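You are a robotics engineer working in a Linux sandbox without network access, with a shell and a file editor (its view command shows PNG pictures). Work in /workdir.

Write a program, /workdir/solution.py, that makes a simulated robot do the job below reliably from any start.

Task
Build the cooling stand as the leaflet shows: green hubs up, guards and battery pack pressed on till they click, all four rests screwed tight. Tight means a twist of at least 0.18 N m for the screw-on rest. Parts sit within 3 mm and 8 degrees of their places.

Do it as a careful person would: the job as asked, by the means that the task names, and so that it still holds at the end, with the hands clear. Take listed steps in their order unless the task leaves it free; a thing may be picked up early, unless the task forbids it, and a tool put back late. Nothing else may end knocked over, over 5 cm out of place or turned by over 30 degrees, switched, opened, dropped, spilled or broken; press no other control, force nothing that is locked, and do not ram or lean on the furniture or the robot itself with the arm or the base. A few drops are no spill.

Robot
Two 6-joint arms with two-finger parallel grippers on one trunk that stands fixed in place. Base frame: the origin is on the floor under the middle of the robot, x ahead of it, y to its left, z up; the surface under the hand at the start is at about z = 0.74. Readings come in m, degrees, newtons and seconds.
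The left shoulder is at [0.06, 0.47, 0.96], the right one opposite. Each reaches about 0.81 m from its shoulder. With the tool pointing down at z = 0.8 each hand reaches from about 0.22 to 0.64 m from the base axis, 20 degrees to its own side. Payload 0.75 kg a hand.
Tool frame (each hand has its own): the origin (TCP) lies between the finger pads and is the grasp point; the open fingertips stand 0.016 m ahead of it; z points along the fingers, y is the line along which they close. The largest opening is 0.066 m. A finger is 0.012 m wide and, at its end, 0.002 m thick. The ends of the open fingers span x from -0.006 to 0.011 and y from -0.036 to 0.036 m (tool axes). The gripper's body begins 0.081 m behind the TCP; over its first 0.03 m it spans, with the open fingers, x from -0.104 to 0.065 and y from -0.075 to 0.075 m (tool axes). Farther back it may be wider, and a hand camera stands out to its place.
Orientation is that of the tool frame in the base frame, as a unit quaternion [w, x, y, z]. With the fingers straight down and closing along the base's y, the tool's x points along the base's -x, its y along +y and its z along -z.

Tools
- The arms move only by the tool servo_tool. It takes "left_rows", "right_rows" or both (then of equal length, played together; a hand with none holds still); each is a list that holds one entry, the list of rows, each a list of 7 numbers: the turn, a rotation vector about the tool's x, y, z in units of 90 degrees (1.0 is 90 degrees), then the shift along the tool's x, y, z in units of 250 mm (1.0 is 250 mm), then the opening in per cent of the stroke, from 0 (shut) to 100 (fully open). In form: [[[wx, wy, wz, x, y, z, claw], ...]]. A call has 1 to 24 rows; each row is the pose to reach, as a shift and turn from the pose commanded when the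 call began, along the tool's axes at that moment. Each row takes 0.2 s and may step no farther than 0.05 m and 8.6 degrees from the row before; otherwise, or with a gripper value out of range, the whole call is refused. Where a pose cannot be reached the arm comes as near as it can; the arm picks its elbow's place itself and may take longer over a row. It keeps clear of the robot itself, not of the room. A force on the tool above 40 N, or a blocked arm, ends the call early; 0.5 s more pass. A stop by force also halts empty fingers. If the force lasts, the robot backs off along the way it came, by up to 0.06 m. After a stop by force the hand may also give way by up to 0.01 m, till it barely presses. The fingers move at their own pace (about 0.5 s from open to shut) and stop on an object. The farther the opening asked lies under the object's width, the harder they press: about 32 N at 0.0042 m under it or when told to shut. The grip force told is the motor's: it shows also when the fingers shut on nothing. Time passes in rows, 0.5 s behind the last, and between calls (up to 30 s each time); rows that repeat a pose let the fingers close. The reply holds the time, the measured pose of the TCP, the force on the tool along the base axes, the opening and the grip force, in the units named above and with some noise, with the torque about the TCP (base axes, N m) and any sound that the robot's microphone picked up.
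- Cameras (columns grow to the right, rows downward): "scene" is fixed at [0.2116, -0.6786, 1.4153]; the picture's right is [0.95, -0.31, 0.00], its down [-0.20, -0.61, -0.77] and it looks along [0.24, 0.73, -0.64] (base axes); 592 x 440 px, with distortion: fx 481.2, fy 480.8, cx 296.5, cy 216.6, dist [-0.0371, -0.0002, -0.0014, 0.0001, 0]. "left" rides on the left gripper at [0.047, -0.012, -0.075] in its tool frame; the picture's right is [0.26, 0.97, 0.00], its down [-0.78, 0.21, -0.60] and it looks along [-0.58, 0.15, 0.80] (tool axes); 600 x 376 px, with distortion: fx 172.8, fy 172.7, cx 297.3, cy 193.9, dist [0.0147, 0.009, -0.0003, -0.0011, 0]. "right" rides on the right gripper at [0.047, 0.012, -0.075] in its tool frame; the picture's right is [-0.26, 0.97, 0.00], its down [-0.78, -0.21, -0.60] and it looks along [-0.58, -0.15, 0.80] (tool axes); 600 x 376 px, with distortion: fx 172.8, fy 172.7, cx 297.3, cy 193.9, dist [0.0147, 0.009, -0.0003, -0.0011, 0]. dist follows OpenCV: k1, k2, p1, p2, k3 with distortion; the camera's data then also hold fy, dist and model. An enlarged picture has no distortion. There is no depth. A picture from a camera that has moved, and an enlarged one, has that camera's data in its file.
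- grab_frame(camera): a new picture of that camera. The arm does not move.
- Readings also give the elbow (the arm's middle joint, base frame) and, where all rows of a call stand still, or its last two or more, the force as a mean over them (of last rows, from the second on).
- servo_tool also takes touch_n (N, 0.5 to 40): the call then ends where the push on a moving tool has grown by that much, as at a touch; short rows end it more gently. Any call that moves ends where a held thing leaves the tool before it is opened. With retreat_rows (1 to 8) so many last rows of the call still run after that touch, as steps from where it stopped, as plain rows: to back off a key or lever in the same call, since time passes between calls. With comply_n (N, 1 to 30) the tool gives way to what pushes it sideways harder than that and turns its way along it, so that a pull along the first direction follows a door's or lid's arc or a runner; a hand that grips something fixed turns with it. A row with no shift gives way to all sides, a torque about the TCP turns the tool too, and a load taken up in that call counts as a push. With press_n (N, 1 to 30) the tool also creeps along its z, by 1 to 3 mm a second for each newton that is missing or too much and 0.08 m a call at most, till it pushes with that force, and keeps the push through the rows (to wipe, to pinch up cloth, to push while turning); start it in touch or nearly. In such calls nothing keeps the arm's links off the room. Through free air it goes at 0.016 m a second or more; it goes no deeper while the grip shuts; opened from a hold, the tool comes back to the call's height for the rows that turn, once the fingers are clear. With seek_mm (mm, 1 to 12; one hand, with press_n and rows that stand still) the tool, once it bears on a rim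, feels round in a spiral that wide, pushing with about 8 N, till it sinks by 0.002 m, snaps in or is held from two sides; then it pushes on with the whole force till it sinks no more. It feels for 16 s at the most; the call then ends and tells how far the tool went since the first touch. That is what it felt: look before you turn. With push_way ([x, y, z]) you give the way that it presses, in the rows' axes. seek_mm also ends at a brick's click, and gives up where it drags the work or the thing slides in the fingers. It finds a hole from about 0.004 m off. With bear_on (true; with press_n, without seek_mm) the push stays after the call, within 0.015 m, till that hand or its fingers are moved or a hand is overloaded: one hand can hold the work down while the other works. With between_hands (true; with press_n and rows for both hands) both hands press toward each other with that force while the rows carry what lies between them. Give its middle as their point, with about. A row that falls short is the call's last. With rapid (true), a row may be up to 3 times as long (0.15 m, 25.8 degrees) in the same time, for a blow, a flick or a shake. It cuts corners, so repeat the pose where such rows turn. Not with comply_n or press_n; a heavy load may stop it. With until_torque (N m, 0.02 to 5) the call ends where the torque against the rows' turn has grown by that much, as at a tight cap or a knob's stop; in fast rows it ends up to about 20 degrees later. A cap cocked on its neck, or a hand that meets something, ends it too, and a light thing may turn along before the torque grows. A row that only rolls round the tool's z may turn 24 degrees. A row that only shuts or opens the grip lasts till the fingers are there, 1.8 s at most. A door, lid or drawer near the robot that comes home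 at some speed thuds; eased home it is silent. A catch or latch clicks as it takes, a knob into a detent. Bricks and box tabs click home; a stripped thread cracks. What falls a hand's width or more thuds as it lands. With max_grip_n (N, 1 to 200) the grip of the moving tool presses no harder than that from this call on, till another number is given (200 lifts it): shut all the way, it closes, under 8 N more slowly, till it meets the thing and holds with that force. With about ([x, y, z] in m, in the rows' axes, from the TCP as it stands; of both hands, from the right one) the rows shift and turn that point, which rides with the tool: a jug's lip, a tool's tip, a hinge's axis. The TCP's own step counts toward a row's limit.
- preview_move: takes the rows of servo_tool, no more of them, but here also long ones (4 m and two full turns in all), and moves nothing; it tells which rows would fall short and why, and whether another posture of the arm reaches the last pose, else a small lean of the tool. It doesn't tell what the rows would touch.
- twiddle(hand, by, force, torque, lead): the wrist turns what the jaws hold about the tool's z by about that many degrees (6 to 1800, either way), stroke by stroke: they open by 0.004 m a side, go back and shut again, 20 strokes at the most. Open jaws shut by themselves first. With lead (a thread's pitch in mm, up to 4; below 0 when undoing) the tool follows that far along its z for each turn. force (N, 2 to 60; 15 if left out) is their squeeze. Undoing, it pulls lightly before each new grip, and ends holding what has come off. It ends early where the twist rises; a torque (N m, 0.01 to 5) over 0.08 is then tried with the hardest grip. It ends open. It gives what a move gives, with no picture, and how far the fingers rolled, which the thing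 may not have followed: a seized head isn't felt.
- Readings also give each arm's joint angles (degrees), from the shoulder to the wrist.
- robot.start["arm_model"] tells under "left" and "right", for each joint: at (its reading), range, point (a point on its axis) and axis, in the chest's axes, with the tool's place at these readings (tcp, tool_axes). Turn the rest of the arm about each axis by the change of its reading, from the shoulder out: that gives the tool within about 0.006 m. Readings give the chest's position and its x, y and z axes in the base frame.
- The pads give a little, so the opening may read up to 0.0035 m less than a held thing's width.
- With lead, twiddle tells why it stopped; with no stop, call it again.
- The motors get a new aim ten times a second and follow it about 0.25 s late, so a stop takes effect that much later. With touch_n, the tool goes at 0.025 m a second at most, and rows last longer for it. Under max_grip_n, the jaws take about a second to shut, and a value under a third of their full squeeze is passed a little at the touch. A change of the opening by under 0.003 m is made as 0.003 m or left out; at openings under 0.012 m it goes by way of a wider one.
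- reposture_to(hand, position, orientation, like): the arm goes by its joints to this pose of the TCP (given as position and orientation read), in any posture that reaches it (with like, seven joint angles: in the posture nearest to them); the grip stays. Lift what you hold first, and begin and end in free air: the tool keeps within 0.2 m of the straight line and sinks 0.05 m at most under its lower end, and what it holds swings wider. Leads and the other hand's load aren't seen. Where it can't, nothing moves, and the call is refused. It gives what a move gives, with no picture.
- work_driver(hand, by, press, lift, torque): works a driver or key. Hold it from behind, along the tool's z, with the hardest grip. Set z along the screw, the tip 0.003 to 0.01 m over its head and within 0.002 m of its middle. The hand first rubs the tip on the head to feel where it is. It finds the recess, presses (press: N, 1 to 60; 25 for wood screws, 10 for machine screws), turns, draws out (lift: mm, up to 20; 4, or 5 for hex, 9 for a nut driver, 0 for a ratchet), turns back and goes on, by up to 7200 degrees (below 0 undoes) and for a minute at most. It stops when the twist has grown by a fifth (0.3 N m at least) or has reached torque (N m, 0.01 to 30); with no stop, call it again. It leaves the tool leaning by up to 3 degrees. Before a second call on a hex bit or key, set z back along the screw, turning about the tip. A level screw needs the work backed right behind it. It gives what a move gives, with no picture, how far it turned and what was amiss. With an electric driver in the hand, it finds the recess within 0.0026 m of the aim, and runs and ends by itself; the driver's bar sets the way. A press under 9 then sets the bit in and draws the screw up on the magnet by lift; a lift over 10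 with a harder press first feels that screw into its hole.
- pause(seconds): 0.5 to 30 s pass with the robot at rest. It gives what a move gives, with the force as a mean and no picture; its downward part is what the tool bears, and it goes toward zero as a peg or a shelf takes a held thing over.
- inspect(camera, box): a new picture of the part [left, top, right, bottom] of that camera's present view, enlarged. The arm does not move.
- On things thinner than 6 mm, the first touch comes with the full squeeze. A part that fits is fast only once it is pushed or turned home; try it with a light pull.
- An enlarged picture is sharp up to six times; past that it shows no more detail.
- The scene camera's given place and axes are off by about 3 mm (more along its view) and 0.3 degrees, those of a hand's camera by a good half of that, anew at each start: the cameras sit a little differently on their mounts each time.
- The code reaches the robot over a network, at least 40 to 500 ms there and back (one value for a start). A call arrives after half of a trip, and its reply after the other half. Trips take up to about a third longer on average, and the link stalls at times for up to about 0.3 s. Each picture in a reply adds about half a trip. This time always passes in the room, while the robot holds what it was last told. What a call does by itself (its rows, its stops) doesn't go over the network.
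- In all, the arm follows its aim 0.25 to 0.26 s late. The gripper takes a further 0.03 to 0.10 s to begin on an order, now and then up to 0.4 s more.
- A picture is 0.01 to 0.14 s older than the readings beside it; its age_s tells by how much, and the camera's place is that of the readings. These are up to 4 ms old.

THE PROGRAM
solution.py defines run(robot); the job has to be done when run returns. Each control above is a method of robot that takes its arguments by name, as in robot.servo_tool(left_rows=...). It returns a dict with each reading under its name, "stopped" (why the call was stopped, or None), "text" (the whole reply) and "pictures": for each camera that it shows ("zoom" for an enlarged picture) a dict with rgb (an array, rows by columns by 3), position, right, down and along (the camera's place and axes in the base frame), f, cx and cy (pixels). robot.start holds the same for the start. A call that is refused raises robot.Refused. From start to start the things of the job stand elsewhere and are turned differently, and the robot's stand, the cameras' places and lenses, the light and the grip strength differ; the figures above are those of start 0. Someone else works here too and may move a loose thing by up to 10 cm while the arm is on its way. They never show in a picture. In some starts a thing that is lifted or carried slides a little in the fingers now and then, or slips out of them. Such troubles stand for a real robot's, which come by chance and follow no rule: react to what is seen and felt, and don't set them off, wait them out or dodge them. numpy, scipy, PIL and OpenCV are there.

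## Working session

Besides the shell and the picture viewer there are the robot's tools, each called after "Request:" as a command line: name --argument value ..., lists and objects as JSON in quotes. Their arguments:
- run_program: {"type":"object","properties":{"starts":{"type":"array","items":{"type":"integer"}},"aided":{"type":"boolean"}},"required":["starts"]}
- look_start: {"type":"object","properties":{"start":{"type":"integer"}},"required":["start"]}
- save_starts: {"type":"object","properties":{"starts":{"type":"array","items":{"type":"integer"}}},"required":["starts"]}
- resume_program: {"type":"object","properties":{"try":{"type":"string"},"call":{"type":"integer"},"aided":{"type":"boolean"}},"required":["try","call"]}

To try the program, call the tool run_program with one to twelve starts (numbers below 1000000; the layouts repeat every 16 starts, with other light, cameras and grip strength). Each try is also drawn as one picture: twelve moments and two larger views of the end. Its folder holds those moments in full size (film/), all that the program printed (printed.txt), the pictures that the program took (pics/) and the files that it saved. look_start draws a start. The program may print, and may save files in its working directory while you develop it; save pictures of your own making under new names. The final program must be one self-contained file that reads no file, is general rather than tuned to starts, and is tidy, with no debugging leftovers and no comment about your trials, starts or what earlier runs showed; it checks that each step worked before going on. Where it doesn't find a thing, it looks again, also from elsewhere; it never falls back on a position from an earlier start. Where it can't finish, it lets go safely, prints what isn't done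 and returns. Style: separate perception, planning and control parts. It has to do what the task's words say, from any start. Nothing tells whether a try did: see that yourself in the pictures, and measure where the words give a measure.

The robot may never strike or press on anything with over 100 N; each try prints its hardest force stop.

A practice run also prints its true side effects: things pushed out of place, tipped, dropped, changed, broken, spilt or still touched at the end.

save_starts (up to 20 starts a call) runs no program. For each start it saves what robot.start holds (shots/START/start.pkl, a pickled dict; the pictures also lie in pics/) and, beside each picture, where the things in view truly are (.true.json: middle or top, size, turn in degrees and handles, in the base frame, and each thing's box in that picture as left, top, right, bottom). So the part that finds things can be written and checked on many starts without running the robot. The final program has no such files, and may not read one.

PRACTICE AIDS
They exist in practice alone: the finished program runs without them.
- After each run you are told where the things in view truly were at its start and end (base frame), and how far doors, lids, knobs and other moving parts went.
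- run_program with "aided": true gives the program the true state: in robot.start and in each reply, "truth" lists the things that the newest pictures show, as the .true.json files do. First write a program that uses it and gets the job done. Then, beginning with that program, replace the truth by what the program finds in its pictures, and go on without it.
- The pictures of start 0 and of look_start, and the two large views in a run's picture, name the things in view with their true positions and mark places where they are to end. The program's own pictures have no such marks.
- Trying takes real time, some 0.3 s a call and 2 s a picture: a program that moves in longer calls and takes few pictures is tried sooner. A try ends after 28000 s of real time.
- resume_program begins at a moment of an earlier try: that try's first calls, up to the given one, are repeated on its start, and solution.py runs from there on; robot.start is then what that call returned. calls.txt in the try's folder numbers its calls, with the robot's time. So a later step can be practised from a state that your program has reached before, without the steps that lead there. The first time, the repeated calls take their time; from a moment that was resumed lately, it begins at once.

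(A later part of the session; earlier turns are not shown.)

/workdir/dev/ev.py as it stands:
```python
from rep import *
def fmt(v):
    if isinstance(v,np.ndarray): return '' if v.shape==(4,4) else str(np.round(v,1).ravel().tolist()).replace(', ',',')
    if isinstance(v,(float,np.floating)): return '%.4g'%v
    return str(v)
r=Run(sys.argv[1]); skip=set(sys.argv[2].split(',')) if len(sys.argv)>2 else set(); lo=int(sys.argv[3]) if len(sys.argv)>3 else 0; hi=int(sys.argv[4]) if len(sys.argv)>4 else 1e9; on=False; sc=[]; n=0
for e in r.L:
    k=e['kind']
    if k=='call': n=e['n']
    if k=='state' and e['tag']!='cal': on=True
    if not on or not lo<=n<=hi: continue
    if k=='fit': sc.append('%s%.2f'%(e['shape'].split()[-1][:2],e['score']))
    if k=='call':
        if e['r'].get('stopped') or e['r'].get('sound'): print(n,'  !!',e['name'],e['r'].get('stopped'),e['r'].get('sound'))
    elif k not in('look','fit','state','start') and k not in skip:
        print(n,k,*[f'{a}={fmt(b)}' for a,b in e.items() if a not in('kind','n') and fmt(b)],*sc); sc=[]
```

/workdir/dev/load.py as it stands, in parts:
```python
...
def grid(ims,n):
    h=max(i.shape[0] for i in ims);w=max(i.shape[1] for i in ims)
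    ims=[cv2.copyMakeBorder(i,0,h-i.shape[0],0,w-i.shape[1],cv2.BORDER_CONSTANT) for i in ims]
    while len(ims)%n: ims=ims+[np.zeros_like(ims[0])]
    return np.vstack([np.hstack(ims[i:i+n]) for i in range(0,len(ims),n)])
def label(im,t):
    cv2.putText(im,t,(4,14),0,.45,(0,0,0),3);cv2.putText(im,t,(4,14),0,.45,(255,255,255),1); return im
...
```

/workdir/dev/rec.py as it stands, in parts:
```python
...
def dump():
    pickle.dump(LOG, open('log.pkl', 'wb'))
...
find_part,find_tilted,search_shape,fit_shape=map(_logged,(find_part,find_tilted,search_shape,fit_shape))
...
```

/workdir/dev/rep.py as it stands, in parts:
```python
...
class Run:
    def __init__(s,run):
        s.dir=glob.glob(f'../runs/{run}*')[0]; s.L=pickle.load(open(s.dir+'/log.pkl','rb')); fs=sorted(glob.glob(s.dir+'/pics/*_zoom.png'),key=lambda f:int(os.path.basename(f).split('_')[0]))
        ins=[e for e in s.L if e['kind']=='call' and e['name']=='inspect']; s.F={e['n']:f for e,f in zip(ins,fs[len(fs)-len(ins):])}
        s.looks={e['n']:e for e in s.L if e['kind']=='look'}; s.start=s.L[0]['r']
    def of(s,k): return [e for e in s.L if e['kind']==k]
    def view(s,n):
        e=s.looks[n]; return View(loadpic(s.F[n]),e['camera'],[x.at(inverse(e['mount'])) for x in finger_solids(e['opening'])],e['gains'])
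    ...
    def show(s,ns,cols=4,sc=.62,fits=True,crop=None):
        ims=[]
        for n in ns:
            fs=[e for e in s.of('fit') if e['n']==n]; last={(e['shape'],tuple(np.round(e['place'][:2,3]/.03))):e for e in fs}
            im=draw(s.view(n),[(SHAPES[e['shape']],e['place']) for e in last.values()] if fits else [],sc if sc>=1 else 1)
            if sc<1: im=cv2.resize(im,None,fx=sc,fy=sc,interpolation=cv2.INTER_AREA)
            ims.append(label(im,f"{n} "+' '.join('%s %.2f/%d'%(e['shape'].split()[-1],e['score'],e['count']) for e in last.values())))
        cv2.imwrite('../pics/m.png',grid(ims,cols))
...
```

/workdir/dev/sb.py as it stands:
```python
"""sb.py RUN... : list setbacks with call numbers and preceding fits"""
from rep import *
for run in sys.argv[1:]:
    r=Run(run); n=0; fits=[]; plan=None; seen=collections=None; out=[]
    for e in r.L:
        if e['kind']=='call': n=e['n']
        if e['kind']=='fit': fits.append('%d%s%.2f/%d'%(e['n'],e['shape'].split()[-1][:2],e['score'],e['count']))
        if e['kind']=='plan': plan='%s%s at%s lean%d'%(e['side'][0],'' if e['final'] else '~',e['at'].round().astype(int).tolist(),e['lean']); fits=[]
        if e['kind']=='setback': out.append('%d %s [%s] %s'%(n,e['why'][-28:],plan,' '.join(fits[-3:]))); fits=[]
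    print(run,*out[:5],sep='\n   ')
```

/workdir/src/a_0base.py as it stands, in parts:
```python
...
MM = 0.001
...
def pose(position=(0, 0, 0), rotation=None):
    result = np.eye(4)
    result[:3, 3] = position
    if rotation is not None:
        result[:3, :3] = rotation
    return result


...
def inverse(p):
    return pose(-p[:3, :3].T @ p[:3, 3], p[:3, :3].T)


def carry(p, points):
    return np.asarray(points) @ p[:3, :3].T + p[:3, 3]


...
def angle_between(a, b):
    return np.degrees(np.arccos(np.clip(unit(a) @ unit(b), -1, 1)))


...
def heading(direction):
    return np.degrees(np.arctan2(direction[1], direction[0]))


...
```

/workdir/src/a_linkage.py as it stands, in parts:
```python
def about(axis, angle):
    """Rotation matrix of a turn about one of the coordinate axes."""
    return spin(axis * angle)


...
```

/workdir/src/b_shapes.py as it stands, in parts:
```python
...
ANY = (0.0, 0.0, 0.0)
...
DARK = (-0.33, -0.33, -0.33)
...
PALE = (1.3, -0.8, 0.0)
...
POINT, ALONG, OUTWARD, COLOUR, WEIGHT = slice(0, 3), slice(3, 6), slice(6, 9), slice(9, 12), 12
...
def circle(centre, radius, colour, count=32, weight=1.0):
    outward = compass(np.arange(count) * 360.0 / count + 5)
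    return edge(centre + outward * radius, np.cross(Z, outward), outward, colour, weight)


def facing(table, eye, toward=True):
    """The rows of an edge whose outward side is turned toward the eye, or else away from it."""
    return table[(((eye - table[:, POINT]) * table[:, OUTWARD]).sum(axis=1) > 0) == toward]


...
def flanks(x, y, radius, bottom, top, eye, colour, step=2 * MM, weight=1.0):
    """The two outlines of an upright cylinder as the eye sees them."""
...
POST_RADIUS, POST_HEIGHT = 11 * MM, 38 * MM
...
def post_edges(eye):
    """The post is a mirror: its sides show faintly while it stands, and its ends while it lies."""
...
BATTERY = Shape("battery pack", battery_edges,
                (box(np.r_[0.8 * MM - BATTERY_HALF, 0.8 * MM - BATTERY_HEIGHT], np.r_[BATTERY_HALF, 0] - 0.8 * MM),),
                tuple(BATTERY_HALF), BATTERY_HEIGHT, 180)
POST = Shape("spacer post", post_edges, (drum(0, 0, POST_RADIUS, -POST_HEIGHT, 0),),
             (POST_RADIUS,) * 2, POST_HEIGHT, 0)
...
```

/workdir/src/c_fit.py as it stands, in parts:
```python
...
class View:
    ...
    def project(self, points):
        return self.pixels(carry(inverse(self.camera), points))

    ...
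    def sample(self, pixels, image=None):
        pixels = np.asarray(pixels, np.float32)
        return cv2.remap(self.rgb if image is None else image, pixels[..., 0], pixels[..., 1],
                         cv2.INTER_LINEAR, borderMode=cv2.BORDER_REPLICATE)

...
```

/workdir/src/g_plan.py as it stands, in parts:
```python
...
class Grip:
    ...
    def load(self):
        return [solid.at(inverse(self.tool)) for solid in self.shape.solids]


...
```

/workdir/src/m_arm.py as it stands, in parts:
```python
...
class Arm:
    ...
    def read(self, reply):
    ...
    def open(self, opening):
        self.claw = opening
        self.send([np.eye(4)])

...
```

```bash
cd /workdir/dev; sed -i "s|s.dir=glob.glob(f'../runs/{run}\*')\[0\]|s.dir=(glob.glob(f'../runs/{run}') or glob.glob(f'../runs/{run}*'))[0]|" rep.py; sed -i 's/out\[:5\]/out[:12]/' sb.py; python3 sb.py 027_start1 027_start12 027_start7 027_start10 027_start11; cat load.py | head -60
```

```text
027_start1
   87 t filter is not where it was [l at[580, 312, 756] lean9] 87fi0.06/163
   437 pose is now the measured one [r at[607, -226, 762] lean35] 436pa0.65/35 436pl0.47/250 436pl0.48/248
   533 battery pack would not go on [r at[609, -221, 762] lean35] 533pa0.57/28 533pl0.51/307 533pl0.50/306
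   676 cer post is not where it was [l at[371, 0, 771] lean0] 674po0.80/63 676po0.48/63
   691 not lie right in the fingers [l at[371, 0, 771] lean4] 691po0.36/44 691po0.40/45 691po0.39/45
   706 cer post is not where it was [l at[371, 0, 771] lean0] 704po0.78/63 706po0.44/63
   717 cer post is not where it was [l at[371, 1, 771] lean0] 715po0.77/63 717po0.48/63
   728 cer post is not where it was [l at[371, 0, 771] lean0] 726po0.78/63 728po0.42/63
   739 cer post is not where it was [l at[371, 1, 771] lean0] 737po0.77/63 739po0.45/63
   750 cer post is not where it was [l at[371, 1, 771] lean0] 748po0.81/63 750po0.39/63
027_start12
   86 t filter is not where it was [l at[358, 56, 756] lean0] 84fi0.95/163 86fi0.04/163
   365 cer post is not where it was [l at[340, 21, 771] lean0] 363po0.83/63 365po0.39/63
   374 cer post is not where it was [l at[341, 18, 771] lean0] 372po0.84/63 374po0.34/63
   383 cer post is not where it was [l at[341, 18, 771] lean0] 381po0.84/63 383po0.35/63
   392 cer post is not where it was [l at[341, 18, 771] lean0] 390po0.86/63 392po0.52/63
   401 cer post is not where it was [l at[341, 18, 771] lean0] 399po0.86/63 401po0.46/63
   410 cer post is not where it was [l at[341, 19, 771] lean0] 408po0.86/63 410po0.44/63
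   419 cer post is not where it was [l at[341, 19, 771] lean0] 417po0.84/63 419po0.29/63
027_start7
   307 ery pack is not where it was [l at[372, 0, 762] lean0] 307pa0.00/0
   415 cer post is not where it was [r~ at[567, -318, 755] lean49] 415po0.33/63
   423 cer post is not where it was [r~ at[567, -318, 751] lean49] 423po0.46/63
   430 cer post is not where it was [r~ at[568, -320, 751] lean49] 430po0.46/63
   437 cer post is not where it was [r~ at[568, -320, 751] lean49] 437po0.47/63
   444 cer post is not where it was [r~ at[568, -319, 751] lean49] 444po0.48/63
   451 cer post is not where it was [r~ at[568, -320, 751] lean49] 451po0.47/63
   458 cer post is not where it was [r~ at[568, -320, 751] lean49] 458po0.47/63
   465 cer post is not where it was [r~ at[567, -319, 751] lean49] 465po0.47/63
027_start10
   128 t filter is not where it was [r at[372, -90, 756] lean35] 128fi0.09/163
   381 it did not click [l at[369, 41, 762] lean10] 371pl0.86/134 373pa0.77/49 373pl0.86/127
   417 it did not click [l at[372, 38, 762] lean9] 407pl0.84/149 409pa0.77/50 409pl0.84/135
   477 it did not click [l at[374, 35, 762] lean9] 467pl0.78/169 469pa0.75/49 469pl0.75/155
   517 it did not click [l at[377, 35, 762] lean10] 507pl0.84/152 509pa0.78/52 509pl0.84/137
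   557 it did not click [l at[380, 31, 762] lean10] 547pl0.86/144 549pa0.77/50 549pl0.86/128
   593 it did not click [l at[383, 31, 762] lean9] 583pl0.79/169 585pa0.79/52 585pl0.87/130
   637 it did not click [l at[385, 27, 762] lean9] 627pl0.88/138 629pa0.77/52 629pl0.87/125
027_start11
   396 pose is now the measured one [l at[390, -32, 771] lean9] 389po0.80/63 391po0.74/63
   437 cer post is not where it was [l at[393, -21, 788] lean9] 437po0.17/63
   510 none can be taken [l at[360, 10, 771] lean9] 506pl0.80/277 510pl0.75/162 510po0.95/50
   514 none can be taken [l at[360, 10, 771] lean9] 
   518 none can be taken [l at[360, 10, 771] lean9] 
   522 none can be taken [l at[360, 10, 771] lean9] 
   526 none can be taken [l at[360, 10, 771] lean9] 
   530 none can be taken [l at[360, 10, 771] lean9] 
   534 none can be taken [l at[360, 10, 771] lean9] 
   538 none can be taken [l at[360, 10, 771] lean9] 
import glob,os,sys,json,pickle
SRC=os.path.join(os.path.dirname(os.path.abspath(__file__)),'..','src')
for _f in sorted(glob.glob(SRC+'/[a-y]_*.py')): exec(compile(open(_f).read(),_f,'exec'))
np.set_printoptions(precision=2,suppress=True,linewidth=200)
def loadpic(path):
    p=json.load(open(path.replace('.png','.json'))); p['rgb']=cv2.imread(path)[:,:,::-1].copy(); return p
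def draw(view,items,scale=1,gamma=.7):
    im=(255*(view.rgb[:,:,::-1]/255)**gamma).astype(np.uint8); im=cv2.resize(im,None,fx=scale,fy=scale,interpolation=cv2.INTER_CUBIC)
    for it in items:
        shape,place=it[:2]; others=it[2] if len(it)>2 else ()
        t=view.visible_edges(shape,place,others)
        if len(t)==0: continue
        px,n=view.trace(t,inverse(view.camera)@place)
        off,su=edge_candidates(view,px,n,t[:,COLOUR],3); ok=(su*np.exp(-.5*(off/1.3)**2)).max(1)>.3
        for p,o in zip(px,ok): cv2.circle(im,tuple((((p+.5)*scale-.5)*16).astype(int)),16,(0,255,255) if o else (0,0,255),-1,cv2.LINE_AA,4)
    return im
def grid(ims,n):
    h=max(i.shape[0] for i in ims);w=max(i.shape[1] for i in ims)
    ims=[cv2.copyMakeBorder(i,0,h-i.shape[0],0,w-i.shape[1],cv2.BORDER_CONSTANT) for i in ims]
    while len(ims)%n: ims=ims+[np.zeros_like(ims[0])]
    return np.vstack([np.hstack(ims[i:i+n]) for i in range(0,len(ims),n)])
def label(im,t):
    cv2.putText(im,t,(4,14),0,.45,(0,0,0),3);cv2.putText(im,t,(4,14),0,.45,(255,255,255),1); return im
def toolpose(r,sd):
    q=r[sd+'_orientation']; return pose(r[sd+'_position'],Rotation.from_quat([*q[1:],q[0]]).as_matrix())
def truthpose(t):
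    if t['name']=='stand plate': return pose([*t['centre'][:2],0.768],spin([0,0,t['yaw']+90]))
    return pose([*t['centre'][:2],t['foot_top_z'][1]],spin([0,0,t['yaw']]))
def handview(e):
    sd=e['side']; T=toolpose(e['r'],sd); C=camera_pose(e['pic']); M=inverse(C)@T
    return View(e['pic'],C,[s.at(M) for s in finger_solids(e['r'][sd+'_opening'])]),T
def bundle(make,P,obs,iters=4,fixed=(),prior=1.0,verbose=True):
    """make(P)->Shape ; obs: list of [view,place,others]; refines P (mm) and places"""
    from scipy.spatial import cKDTree
    names=[k for k in P if k not in fixed]
    for it in range(iters):
        sh=make(P); shs=[make({**P,k:P[k]+.01}) for k in names]
        A=np.eye(len(names))/prior**2*.01; b=np.zeros(len(names)); tot=[];sc=[]
        for o in obs:
            v,pl,oth=o; f=fit_shape(v,sh,pl,[.01]*3+[5]*3,5,oth); o[1]=pl=f.place; sc.append(f.score)
            t=v.visible_edges(sh,pl,oth)
            if len(t)<12: continue
            ic=inverse(v.camera)@pl; px,n=v.trace(t,ic); off,su=edge_candidates(v,px,n,t[:,COLOUR],5)
            be=su*np.exp(-.5*(off/(2.5 if it<iters-2 else 1.3))**2); k=be.argmax(1); r=off[np.arange(len(k)),k]; w=be.max(1)*t[:,WEIGHT]
            eye=inverse(ic)[:3,3]; Js=[]
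            for s2 in shs:
                t2=s2.edges(eye); d,i=cKDTree(np.c_[t2[:,POINT],t2[:,OUTWARD]*.01]).query(np.c_[t[:,POINT],t[:,OUTWARD]*.01])
                Js.append(((v.pixels(carry(ic,t2[i,POINT]))-px)*n).sum(1)/.01*(d<1e-4))
            Js=np.array(Js).T
            Jp=np.array([((v.pixels(carry(ic@(pose(np.eye(3)[j]*1e-5) if j<3 else turn(np.eye(3)[j-3]*.01)),t[:,POINT]))-px)*n).sum(1)/.01 for j in range(6)]).T
            H=np.linalg.inv(Jp.T@(Jp*w[:,None])+np.eye(6)*.01); G=Js.T@(Jp*w[:,None])
            A+=Js.T@(Js*w[:,None])-G@H@G.T; b+=Js.T@(w*r)-G@H@(Jp.T@(w*r)); tot.append((w@r**2)/w.sum())
        d=np.linalg.solve(A,b)
        for k,x in zip(names,d): P[k]+=x
        if verbose: print('rms %.3f score %.3f'%(np.sqrt(np.mean(tot)),np.mean(sc)))
    sd=np.sqrt(np.diag(np.linalg.inv(A)))
    print(', '.join('%s %.2f(%.2f)'%(k,P[k],s) for k,s in zip(names,sd)))
```

```bash
cd /workdir/dev; python3 -c "
from rep import *
ims=[]
for run,ns in (('027_start1',[674,676,691]),('027_start12',[363,365,419]),('027_start7',[415,423,421])):
    r=Run(run); r.show([n for n in ns if n in r.looks],3,.9); ims.append(cv2.imread('../pics/m.png'))
w=max(i.shape[1] for i in ims)
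cv2.imwrite('../pics/m.png',np.vstack([cv2.copyMakeBorder(i,0,0,0,w-i.shape[1],0) for i in ims]))
"
```

```text
(no output)
```

View /workdir/pics/m.png

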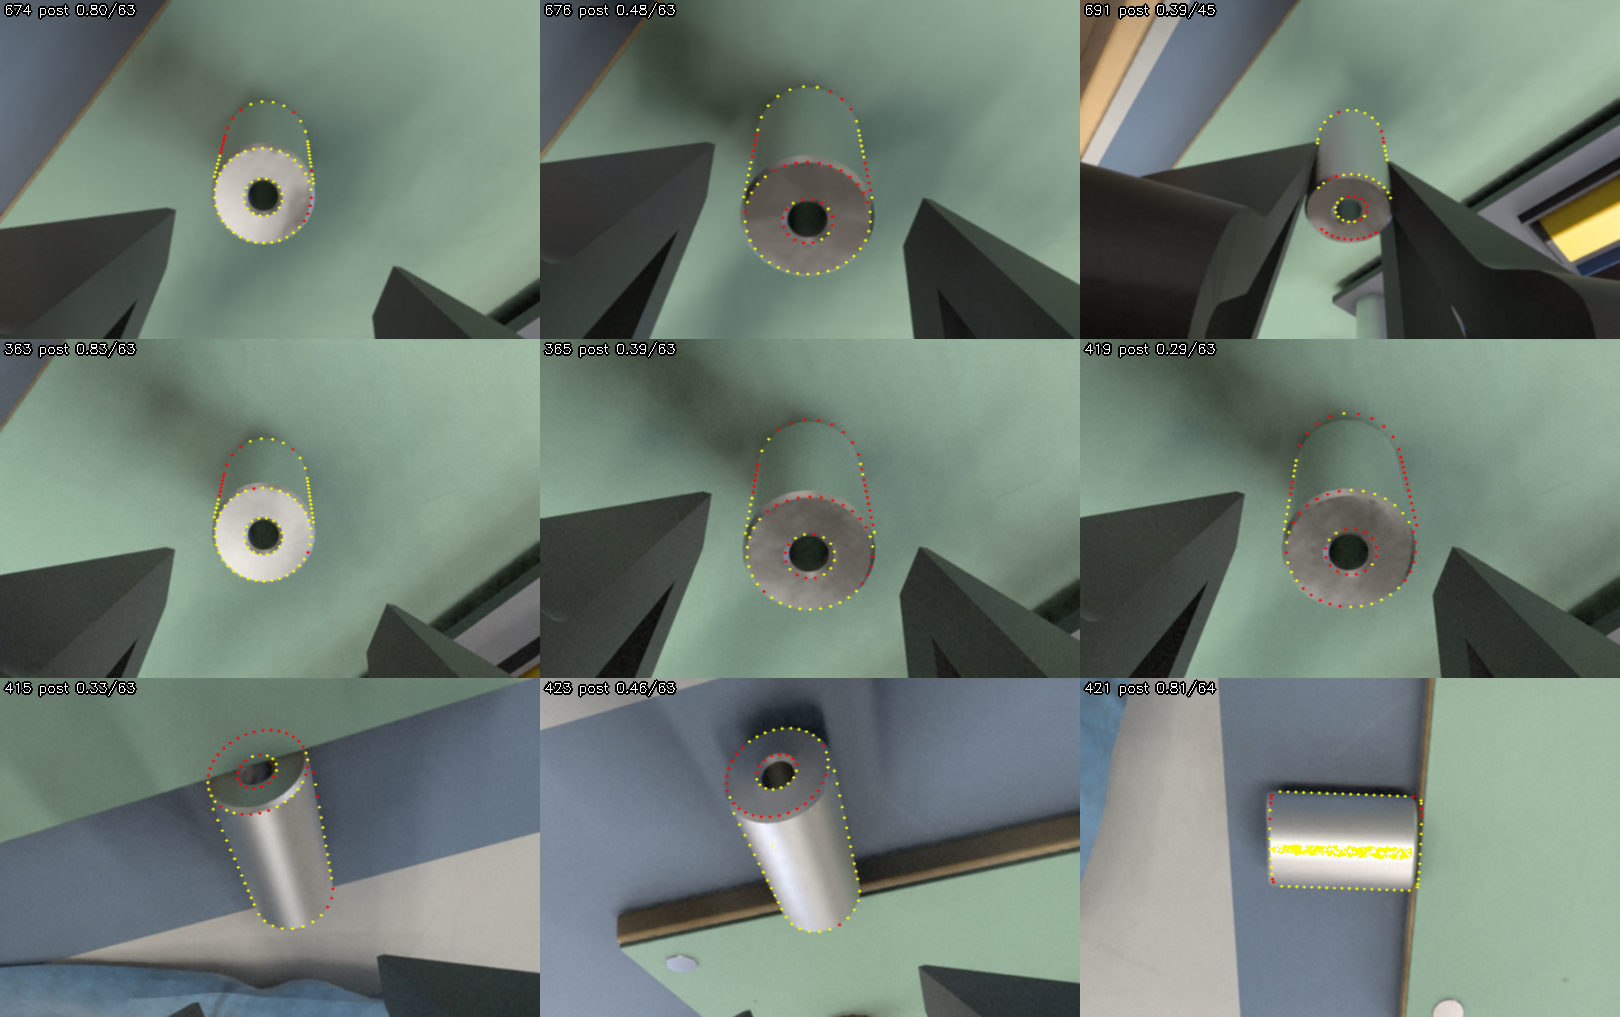

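```bash
cd /workdir/dev; cat > posts.py <<'E'
from rep import *
import collections
DS=[]
for d in sorted(glob.glob('../runs/02[67]_*')):
    r=Run(os.path.basename(d))
    last={}
    for e in r.of('fit'):
        if e['shape']==POST.name and e['n'] in r.looks: last[e['n']]=e
    for n,e in last.items():
        v=r.view(n); DS.append((os.path.basename(d),n,e['fn'],e['place'],e['score'],e['count'],r.looks[n]['opening'],v))
pickle.dump([(a,b,c,d,e,f,g) for a,b,c,d,e,f,g,_ in DS],open('/tmp/posts.pkl','wb'))
print(len(DS),collections.Counter((d[2],round(d[4],1)) for d in DS))
rng=np.random.default_rng(0)
ims=[]
sel=[d for d in DS if d[2]!='find_part' and d[4]>.28 and np.linalg.norm(d[7].camera[:3,3]-d[3][:3,3])<.11]
for i in rng.permutation(len(sel))[:24]:
    run,n,fn,pl,sc,c,op,v=sel[i]
    g=np.stack(np.meshgrid(np.linspace(-14,14,224),np.linspace(-14,14,224),[0]),-1)[:,:,0]*MM
    eye=carry(inverse(pl),v.camera[:3,3]); R=about(Z,heading(eye)+90)
    im=v.sample(v.project(carry(pl,g@R.T)))
    im=np.clip(255*(im[:,:,::-1]/255)**.7,0,255).astype(np.uint8).copy()
    for rr in (3.2,4.07,10.3,11):
        for a in (0,180,90,270): cv2.circle(im,(int(112+rr*8*np.cos(np.radians(a))),int(112+rr*8*np.sin(np.radians(a)))),1,(0,0,255),-1)
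    ims.append(label(im,'%s %d %.2f'%(run[9:],n,sc)))
cv2.imwrite('../pics/m.png',grid(ims,8))
E
python3 posts.py
```

```text
572 Counter({('search_shape', 0.9): 220, ('search_shape', 0.8): 73, ('find_part', 0.9): 39, ('search_shape', 0.7): 37, ('search_shape', 1.0): 26, ('fit_shape', 0.9): 24, ('search_shape', 0.4): 24, ('search_shape', 0.5): 14, ('find_part', 0.7): 14, ('find_part', 0.8): 13, ('fit_shape', 0.6): 12, ('find_part', 0.5): 9, ('find_part', 0.2): 9, ('fit_shape', 1.0): 8, ('find_part', 0.4): 8, ('fit_shape', 0.7): 7, ('search_shape', 0.3): 7, ('find_part', 0.6): 5, ('find_part', 0.3): 5, ('search_shape', 0.6): 4, ('fit_shape', 0.5): 3, ('fit_shape', 0.4): 3, ('search_shape', 0.0): 2, ('fit_shape', 0.8): 2, ('search_shape', 0.2): 1, ('find_part', 0.0): 1, ('find_part', 1.0): 1, ('search_shape', 0.1): 1})
```

View /workdir/pics/m.png

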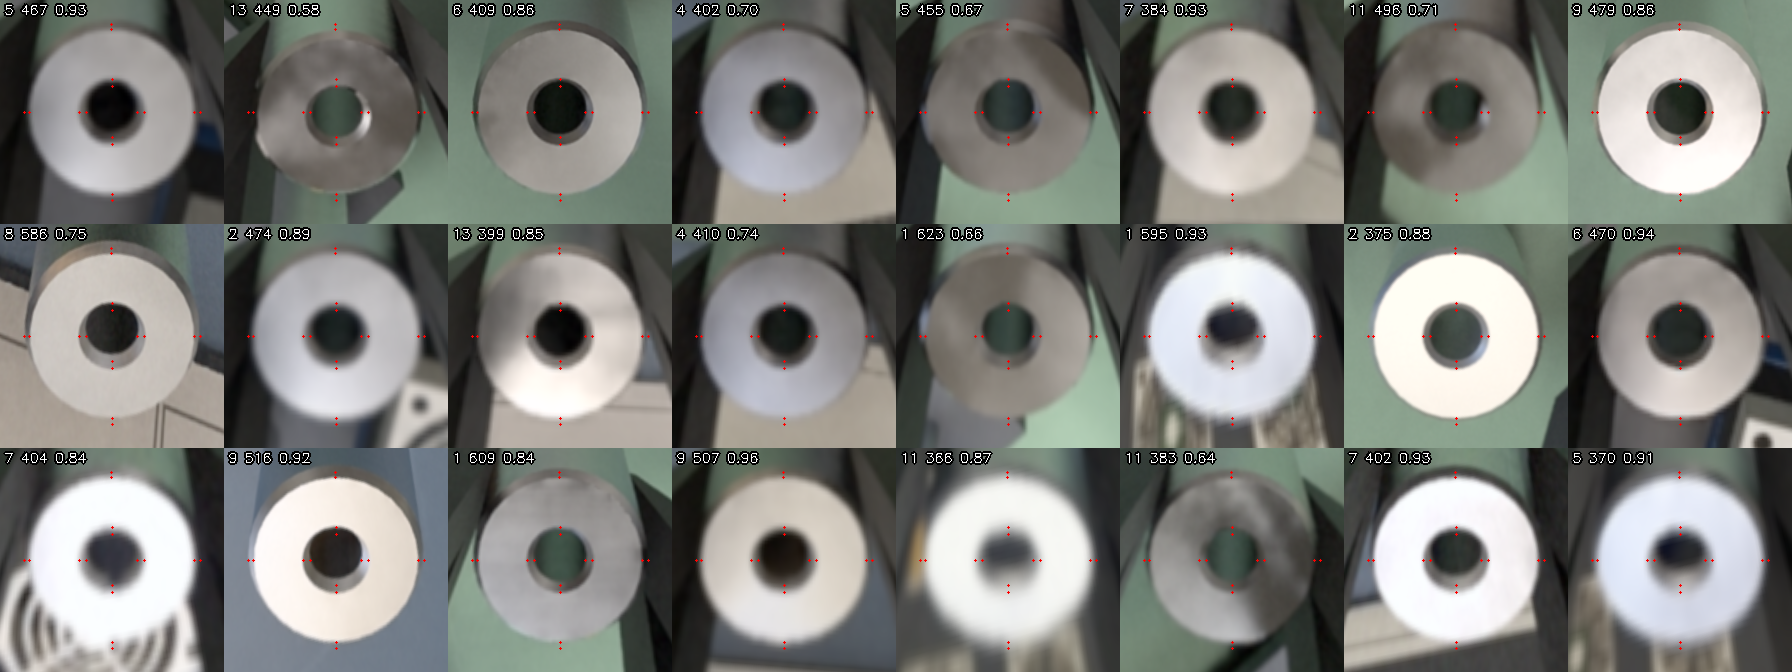

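```bash
cd /workdir/dev; cat > posts2.py <<'E'
from rep import *
DS=pickle.load(open('/tmp/posts.pkl','rb')); R={}
def V(run,n):
    if run not in R: R[run]=Run(run)
    return R[run].view(n)
def mk(w4,w3,wrim,wbev,wfl,wfoot,anyrim=0,r3=3.3):
    def edges(eye):
        rim = POST_RADIUS - 0.7 * MM
        if eye[2] > 0.35 * np.linalg.norm(eye):
            t=[circle((0, 0, 0), rim, PALE if not anyrim else ANY, 36,wrim), circle((0, 0, 0), 4.07 * MM, DARK, 16,w4), circle((0,0,-.8*MM),r3*MM,DARK,16,w3),
               facing(circle((0,0,-.7*MM),POST_RADIUS,ANY,36,wbev),eye),
                              flanks(0, 0, POST_RADIUS, MM - POST_HEIGHT, -2 * MM, eye, ANY, 3 * MM, wfl),
                              facing(circle((0, 0, -POST_HEIGHT), POST_RADIUS, ANY, 24, wfoot), eye)]
            t=np.vstack(t); return t[t[:,WEIGHT]>0]
        return post_edges(eye)
    return replace(POST,edges=edges)
low=[d for d in DS if d[2]!='find_part' and .28<d[4]<.7]; hi=[d for d in DS if d[2]!='find_part' and d[4]>.85][::8]
low=[(d,V(d[0],d[1])) for d in low]; hi=[(d,V(d[0],d[1])) for d in hi]
for name,a in dict(old=(1,0,1,0,.3,.4),both=(.6,.6,1,0,.3,.4),bev=(.6,.8,1,.5,.3,.4),inner=(0,1,1,0,.3,.4),inner2=(.3,1.2,1,.4,.3,.4),anyrim=(.6,.8,1,0,.3,.4,1)).items():
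    S=mk(*a); out=[]
    for tag,st in (('stand',[x for x in low if abs(x[0][3][2,2])>.7]),('lying',[x for x in low if abs(x[0][3][2,2])<.7]),('hi',hi)):
        fs=[fit_shape(v,S,d[3],(2,2,1,3),5) for d,v in st]; sc=[f.score for f in fs]; dv=[np.linalg.norm((f.place-d[3])[:3,3])/MM for f,(d,v) in zip(fs,st)]
        out.append('%s(%d) %s d%s'%(tag,len(sc),np.percentile(sc,[0,10,50,90]),np.percentile(dv,[50,100])))
    ng=[search_shape(v,S,[pose(v.camera[:3,0]*s*.036)@d[3]],(8,5,.5,8),12*MM) for d,v in hi for s in(1,-1)]
    print(name,*out,'neg',np.percentile([f.score for f in ng if f.count>25],[50,90,100]))
E
python3 posts2.py
```

```text
old stand(40) [0.36 0.42 0.57 0.67] d[0.05 1.13] lying(35) [0.3  0.32 0.41 0.5 ] d[0.13 1.39] hi(35) [0.83 0.86 0.91 0.95] d[0.02 0.28] neg [0.1  0.29 0.49]
both stand(40) [0.39 0.43 0.57 0.67] d[0.07 1.42] lying(35) [0.25 0.32 0.39 0.5 ] d[0.14 1.39] hi(35) [0.83 0.86 0.9  0.96] d[0.05 0.28] neg [0.08 0.29 0.53]
bev stand(40) [0.33 0.4  0.54 0.65] d[0.11 1.12] lying(35) [0.3  0.31 0.42 0.51] d[0.17 1.39] hi(35) [0.78 0.81 0.86 0.91] d[0.07 0.22] neg [0.12 0.34 0.51]
inner stand(40) [0.36 0.45 0.56 0.69] d[0.13 1.57] lying(35) [0.23 0.34 0.36 0.5 ] d[0.12 1.39] hi(35) [0.78 0.85 0.9  0.95] d[0.1  0.29] neg [0.08 0.32 0.44]
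inner2 stand(40) [0.35 0.42 0.56 0.65] d[0.09 1.09] lying(35) [0.3  0.32 0.41 0.51] d[0.16 1.39] hi(35) [0.8  0.81 0.85 0.91] d[0.06 0.22] neg [0.13 0.35 0.52]
anyrim stand(40) [0.35 0.5  0.59 0.75] d[0.21 1.72] lying(35) [0.39 0.45 0.63 0.71] d[0.24 1.39] hi(35) [0.85 0.86 0.91 0.96] d[0.06 0.28] neg [0.13 0.46 0.53]
```

```bash
cd /workdir/dev; cat > posts3.py <<'E'
from rep import *
import load
exec(open('posts2.py').read().split("for name,a in")[0].split('\n',1)[1])
def small(v,pl,most):
    s=most/(v.f*MM/np.linalg.norm(v.camera[:3,3]-pl[:3,3]))
    if s>=1: return v
    import copy; w=copy.copy(v); w.rgb=cv2.GaussianBlur(cv2.resize(v.rgb,None,fx=s,fy=s,interpolation=cv2.INTER_AREA),(0,0),.5); w.f=v.f*s; w.centre=(v.centre+.5)*s-.5; w.size=np.array(w.rgb.shape[1::-1]); w.tones={}; return w
c0=load.contrast
for name,a,gain,most in (('old',(1,0,1,0,.3,.4),1,3),('old',(1,0,1,0,.3,.4),2,9),('old',(1,0,1,0,.3,.4),2,3),('both',(.6,.6,1,0,.3,.4),2,3),('both',(.6,.6,1,0,.3,.4),3,3),('any',(.6,.6,1,0,.3,.4,1),2,3)):
    load.contrast=lambda i,o,c:c0(i*gain,o*gain,c)
    S=mk(*a); out=[]
    for tag,st in (('stand',[x for x in low if abs(x[0][3][2,2])>.7]),('lying',[x for x in low if abs(x[0][3][2,2])<.7]),('hi',hi)):
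        fs=[fit_shape(small(v,d[3],most),S,d[3],(2,2,1,3),5) for d,v in st]; sc=[f.score for f in fs]; dv=[np.linalg.norm((f.place-d[3])[:3,3])/MM for f,(d,v) in zip(fs,st)]
        out.append('%s(%d) %s d%s'%(tag,len(sc),np.percentile(sc,[0,10,50,90]),np.percentile(dv,[50,100])))
    ng=[search_shape(small(v,d[3],most),S,[pose(v.camera[:3,0]*s*.036)@d[3]],(8,5,.5,8),12*MM) for d,v in hi for s in(1,-1)]
    print(name,gain,most,*out,'neg',np.percentile([f.score for f in ng if f.count>25],[50,90,100]))
E
python3 posts3.py
```

```text
old 1 3 stand(40) [0.38 0.54 0.61 0.72] d[0.2 1.6] lying(35) [0.37 0.39 0.44 0.58] d[0.17 1.67] hi(35) [0.83 0.85 0.91 0.95] d[0.06 0.28] neg [0.11 0.3  0.49]
old 2 9 stand(40) [0.41 0.49 0.63 0.77] d[0.06 0.95] lying(35) [0.36 0.39 0.49 0.6 ] d[0.12 1.32] hi(35) [0.88 0.9  0.95 0.98] d[0.03 0.31] neg [0.14 0.38 0.52]
old 2 3 stand(40) [0.49 0.6  0.67 0.78] d[0.2 1.3] lying(35) [0.41 0.44 0.5  0.7 ] d[0.22 2.05] hi(35) [0.87 0.89 0.94 0.98] d[0.06 0.33] neg [0.14 0.38 0.52]
both 2 3 stand(40) [0.49 0.62 0.7  0.79] d[0.23 1.55] lying(35) [0.27 0.43 0.49 0.7 ] d[0.24 2.05] hi(35) [0.87 0.89 0.94 0.98] d[0.09 0.36] neg [0.15 0.35 0.53]
both 3 3 stand(40) [0.53 0.63 0.72 0.81] d[0.25 1.73] lying(35) [0.25 0.45 0.51 0.72] d[0.25 1.99] hi(35) [0.89 0.91 0.96 0.98] d[0.09 0.37] neg [0.17 0.38 0.53]
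any 2 3 stand(40) [0.61 0.69 0.76 0.85] d[0.26 1.68] lying(35) [0.51 0.56 0.72 0.81] d[0.36 2.05] hi(35) [0.87 0.89 0.95 0.98] d[0.09 0.36] neg [0.21 0.47 0.63]
```

```bash
cd /workdir/dev; python3 ev.py 027_start10 x 340 420 | cut -c1-230; python3 -c "
from rep import *
r=Run('027_start10'); print(sorted(n for n in r.looks if 340<n<420)); r.show([n for n in r.looks if 360<n<400][-8:],4,.75,fits=False)"
```

```text
341 seated shape=finger guard score=0.9383 count=194.4 off=[0.0,0.1,0.0] pl0.90 gu0.94
341 plan shape=battery pack side=right final=False cost=12.11 at=[655.5,-290.0,755.9] lean=10 q=[59.5,56.2,53.7,-2.9,60.4,15.7]
348 picked opening=0.0549 err=[1.2,1.1,-0.1] pa0.91 pa0.85
355 plan shape=battery pack side=left final=True cost=0.5743 at=[369.4,40.7,762.2] lean=10 q=[-42.4,55.5,51.9,-8.0,66.0,50.0] pa0.85 pa0.86
363 picked opening=0.0199 err=[-0.6,0.5,-0.6] pa0.74 pa0.69
367 miss err=[-0.6,1.3,25.1,-0.7,1.2,24.8] tilt=[-0.3,-0.1,0.0] f=[-0.3,0.0,2.8] pa0.66 pa0.71 pa0.73 pa0.72 pl0.89
369 miss err=[1.0,-1.8,8.5,1.6,-1.5,7.5] tilt=[-1.3,-0.3,0.0] f=[-10.9,10.6,1.3] pa0.78 pl0.88
371 miss err=[-0.4,-0.2,8.7,-0.3,-0.2,8.7] tilt=[-0.1,0.1,0.0] f=[-13.4,12.2,1.1] pa0.79 pl0.86
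373 miss err=[1.1,-1.1,2.5,1.2,-1.1,2.4] tilt=[0.1,-0.6,0.0] f=[1.6,-1.7,8.9] pa0.77 pl0.86
373 probe below=3.953
374 press F=8 f=[8.3,-8.2,15.9]
375 press F=12 f=[13.6,-13.7,26.9]
376 press F=16 f=[3.3,-3.6,34.1]
377 press F=20 f=[-3.0,1.8,38.9]
378   !! servo_tool stopped in row 2 (left hand): the force on the tool passed its limit at 42 N (the readings are from after the stop); the commanded pose is now the measured one None
378 press F=24 f=[3.5,-2.9,3.6]
379   !! servo_tool stopped in row 8 (left hand): the force on the tool passed its limit at 44 N (the readings are from after the stop); the commanded pose is now the measured one None
379 press F=27 f=[1.8,-1.2,3.8]
380   !! servo_tool stopped in row 9 (left hand): the force on the tool passed its limit at 48 N (the readings are from after the stop); the commanded pose is now the measured one None
380 press F=30 f=[2.7,-2.0,3.1]
381 setback why=it did not click
392 plan shape=battery pack side=left final=True cost=0.5788 at=[371.9,37.8,762.2] lean=10 q=[-42.4,55.5,51.8,-8.0,66.0,50.1] pa0.66 pa0.73 pa0.75 re0.86 pa0.72 po0.92
401 picked opening=0.0199 err=[-1.0,0.4,1.4] pa0.76 pa0.71
405 miss err=[-1.7,-1.4,29.0,-0.8,-1.0,26.7] tilt=[-3.1,-0.5,0.0] f=[3.4,-1.5,2.7] pa0.59 pa0.63 pa0.65 pa0.74 pl0.87
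407 miss err=[-0.6,0.7,10.8,-0.2,0.9,10.4] tilt=[-0.3,-0.7,0.0] f=[-14.6,11.5,1.2] pa0.79 pl0.84
409 miss err=[0.5,0.2,3.3,0.3,0.1,4.0] tilt=[1.4,-0.8,0.0] f=[4.6,-5.0,7.7] pa0.77 pl0.84
409 probe below=2.749
410 press F=8 f=[8.1,-7.8,15.4]
411 press F=12 f=[12.5,-12.3,25.7]
412 press F=16 f=[12.6,-12.0,32.2]
413 press F=20 f=[-5.1,4.5,38.3]
414   !! servo_tool stopped in row 2 (left hand): the force on the tool passed its limit at 42 N (the readings are from after the stop); the commanded pose is now the measured one None
414 press F=24 f=[3.3,-2.5,3.4]
415   !! servo_tool stopped in row 8 (left hand): the force on the tool passed its limit at 42 N (the readings are from after the stop); the commanded pose is now the measured one None
415 press F=27 f=[2.2,-3.2,4.8]
416   !! servo_tool stopped in row 8 (left hand): the force on the tool passed its limit at 49 N (the readings are from after the stop); the commanded pose is now the measured one None
416 press F=30 f=[2.0,-0.8,3.6]
417 setback why=it did not click
[341, 344, 346, 350, 352, 358, 360, 365, 367, 369, 371, 373, 384, 389, 390, 391, 392, 394, 396, 403, 405, 407, 409]
```

View /workdir/pics/m.png

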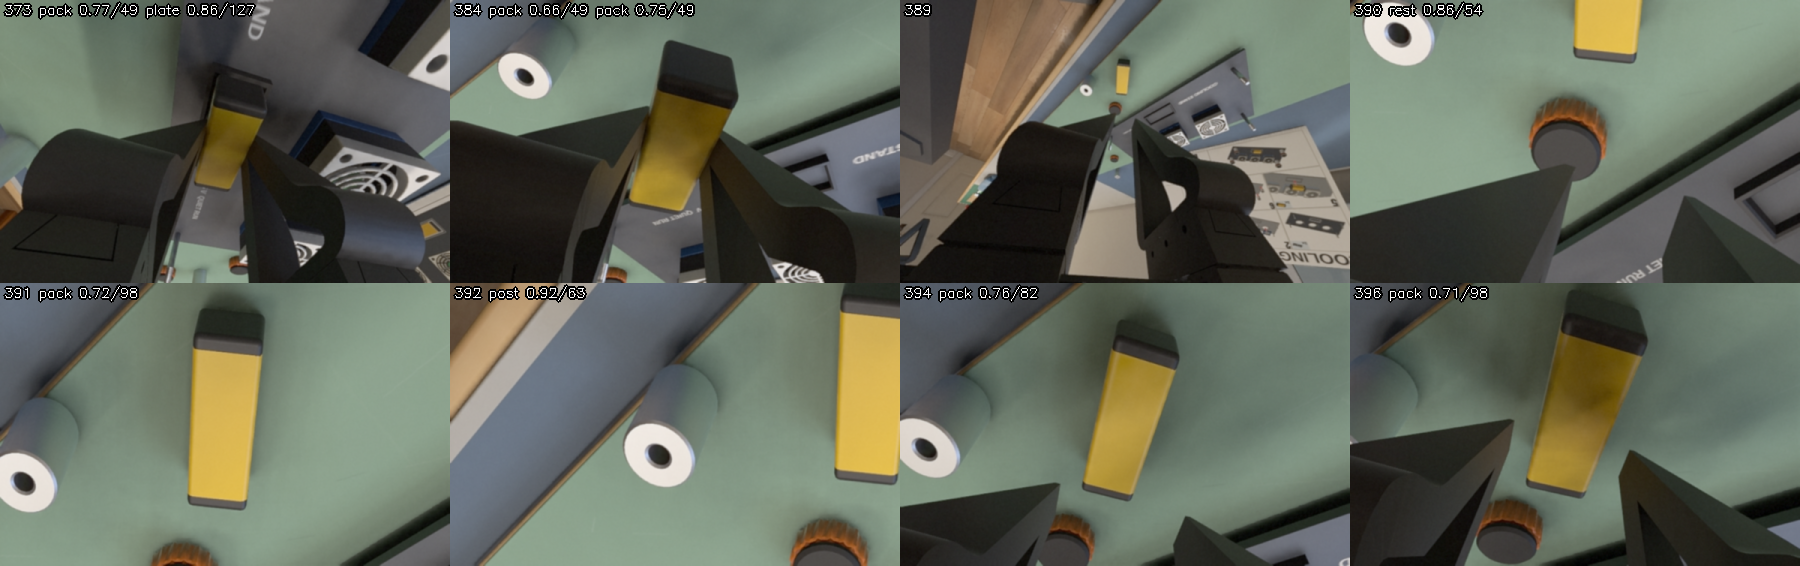

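```bash
cd /workdir/dev; python3 -c "
from rep import *
ims=[]
for d in sorted(glob.glob('../runs/02[67]_*')):
    r=Run(os.path.basename(d)); on=False; out=[]; n=0; first=None; last=None
    for e in r.L:
        if e['kind']=='call':
            n=e['n']
            if on and e['r'].get('heard'): out.append('%d:%s'%(n,e['r']['heard']))
        if e['kind']=='plan':
            on=e['shape']==BATTERY.name
            if on: out.append('[%s%s l%d]'%(e['side'][0],'' if e['final'] else '~',e['lean']))
        if on and e['kind']=='picked': out.append('op%.1f'%(e['opening']/MM))
        if on and e['kind']=='probe': out.append('b%.1f'%e['below'])
        if on and e['kind']=='press' and e['heard']: out.append('F%d'%e['F'])
        if on and e['kind']=='seated': out.append('OK%s'%e['off'].round(1)); last=n
    print(os.path.basename(d)[9:],*out[:22])
    fs=[e for e in r.of('fit') if e['shape']==BATTERY.name and e['fn']=='find_part' and e['score']>.6][:1]
    for e in fs:
        v=r.view(e['n']); g=np.stack(np.meshgrid(np.linspace(-25,25,150),np.linspace(-40,40,240),[-3]),-1)[:,:,0]*MM
        im=np.clip(255*(v.sample(v.project(carry(e['place'],g)))[:,:,::-1]/255)**.7,0,255).astype(np.uint8).copy(); ims.append(label(im,os.path.basename(d)[9:]+' t%.0f'%angle_between(e['place'][:3,2],Z)))
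cv2.imwrite('../pics/m.png',grid(ims,7))
"
```

```text
2 [r l35] op21.0 b6.8 345:snap F12 OK[-0.3 -0.3 -1. ]
1 [r l35] op20.8 b-15.6 b-16.5 b-18.1 b-17.3 b-18.4 [r l35] op20.8 b-4.8 b-15.6 b-16.8 b-18.0 b-17.8 b-17.8 [r l35] op20.8 b6.2 574:snap F12 OK[ 0.1 -0.1 -0.9]
10 [r~ l9] op54.9 [l l10] op19.9 b4.0 [l l9] op19.9 b2.7 [l l9] op19.9 b1.9 b1.8 b3.1 [l l10] op19.9 b3.1 [l l10] op19.9 b4.9 [l l9] op19.9 b3.5
11 [r~ l0] op21.0 [l l9] op21.0 b6.1 348:snap F12 OK[-0.1  0.4 -0.1]
12 [r l19] op21.0 b4.1 325:snap F12 OK[ 0.3 -0.1  0.6]
13 [r~ l14] op20.9 [l l0] op20.9 b5.2 340:snap F12 OK[-0.   0.2  0.2]
15
4 [r~ l9] op21.0 [l l0] op21.0 b4.2 350:snap F8 OK[-0.1  0.1 -0.1]
5 [r~ l0] op20.9 [l l9] op20.9 b5.7 353:snap F12 OK[-0.1  0.3 -0.3]
6 [r l35] op21.1 b6.3 365:snap F12 OK[ 0.  -0.3 -0.6]
7 [r~ l0] op21.0 [l l0] [l l0] op21.0 b3.9 342:snap F12 OK[-0.2  0.4  0.8]
8 [r~ l0] op20.8 [l l9] op20.8 b-0.1 b0.1 b0.1 b-5.7 b1.3 b-2.7 [l l10] op20.8 b-0.3 b-5.6 b-3.2 b0.9 b0.5 b-0.1 [l l10] op20.8 b-0.5 b-1.2
9 [r~ l0] op21.0 [l l15] op21.0 b5.8 441:snap F8 OK[ 0.1  0.5 -0.1]
```

View /workdir/pics/m.png

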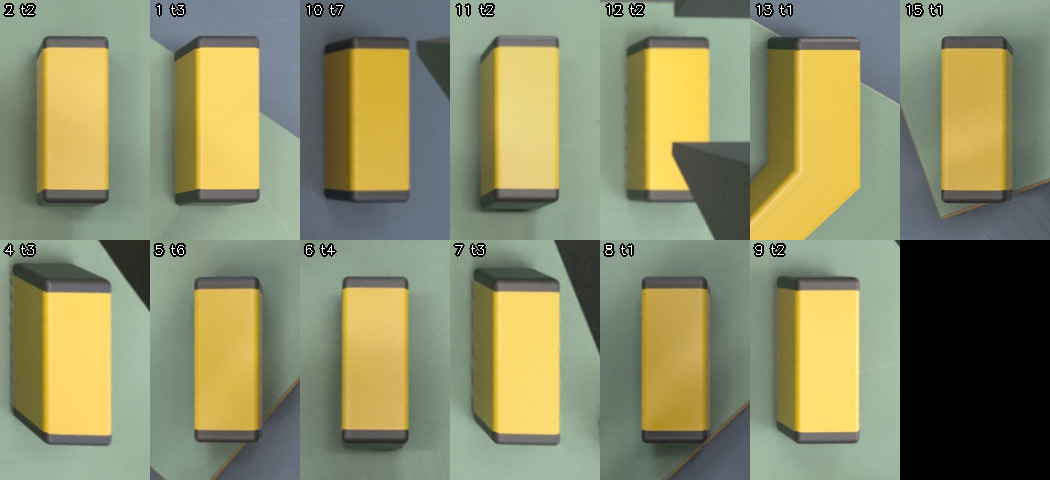

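```bash
cd /workdir/dev; python3 -c "
from rep import *
ims=[]
for run,k in (('027_start10',6),('027_start4',2),('027_start7',2),('027_start12',2)):
    r=Run(run); fs={e['n']:e for e in r.of('fit') if e['shape']==BATTERY.name and e['score']>.6 and e['count']>60 and e['n'] in r.looks}
    def slant(e):
        eye=carry(inverse(e['place']),r.looks[e['n']]['camera'][:3,3]); return -abs(eye[0])/np.linalg.norm(eye)
    sel=sorted(fs.values(),key=slant)[:k] if run!='027_start10' else [e for e in fs.values() if e['n']<360][:5]+sorted(fs.values(),key=slant)[:1]
    for e in sel:
        v=r.view(e['n']); c=v.project(carry(e['place'],BATTERY.middle)); s=v.f*.04/np.linalg.norm(v.camera[:3,3]-e['place'][:3,3])*1.15
        g=np.stack(np.meshgrid(np.linspace(-s,s,400),np.linspace(-s,s,400)),-1)+c
        im=np.clip(255*(v.sample(g)[:,:,::-1]/255)**.7,0,255).astype(np.uint8).copy(); ims.append(label(im,run[9:]+' %d'%e['n']))
cv2.imwrite('../pics/m.png',grid(ims,4))
"
```

```text
(no output)
```

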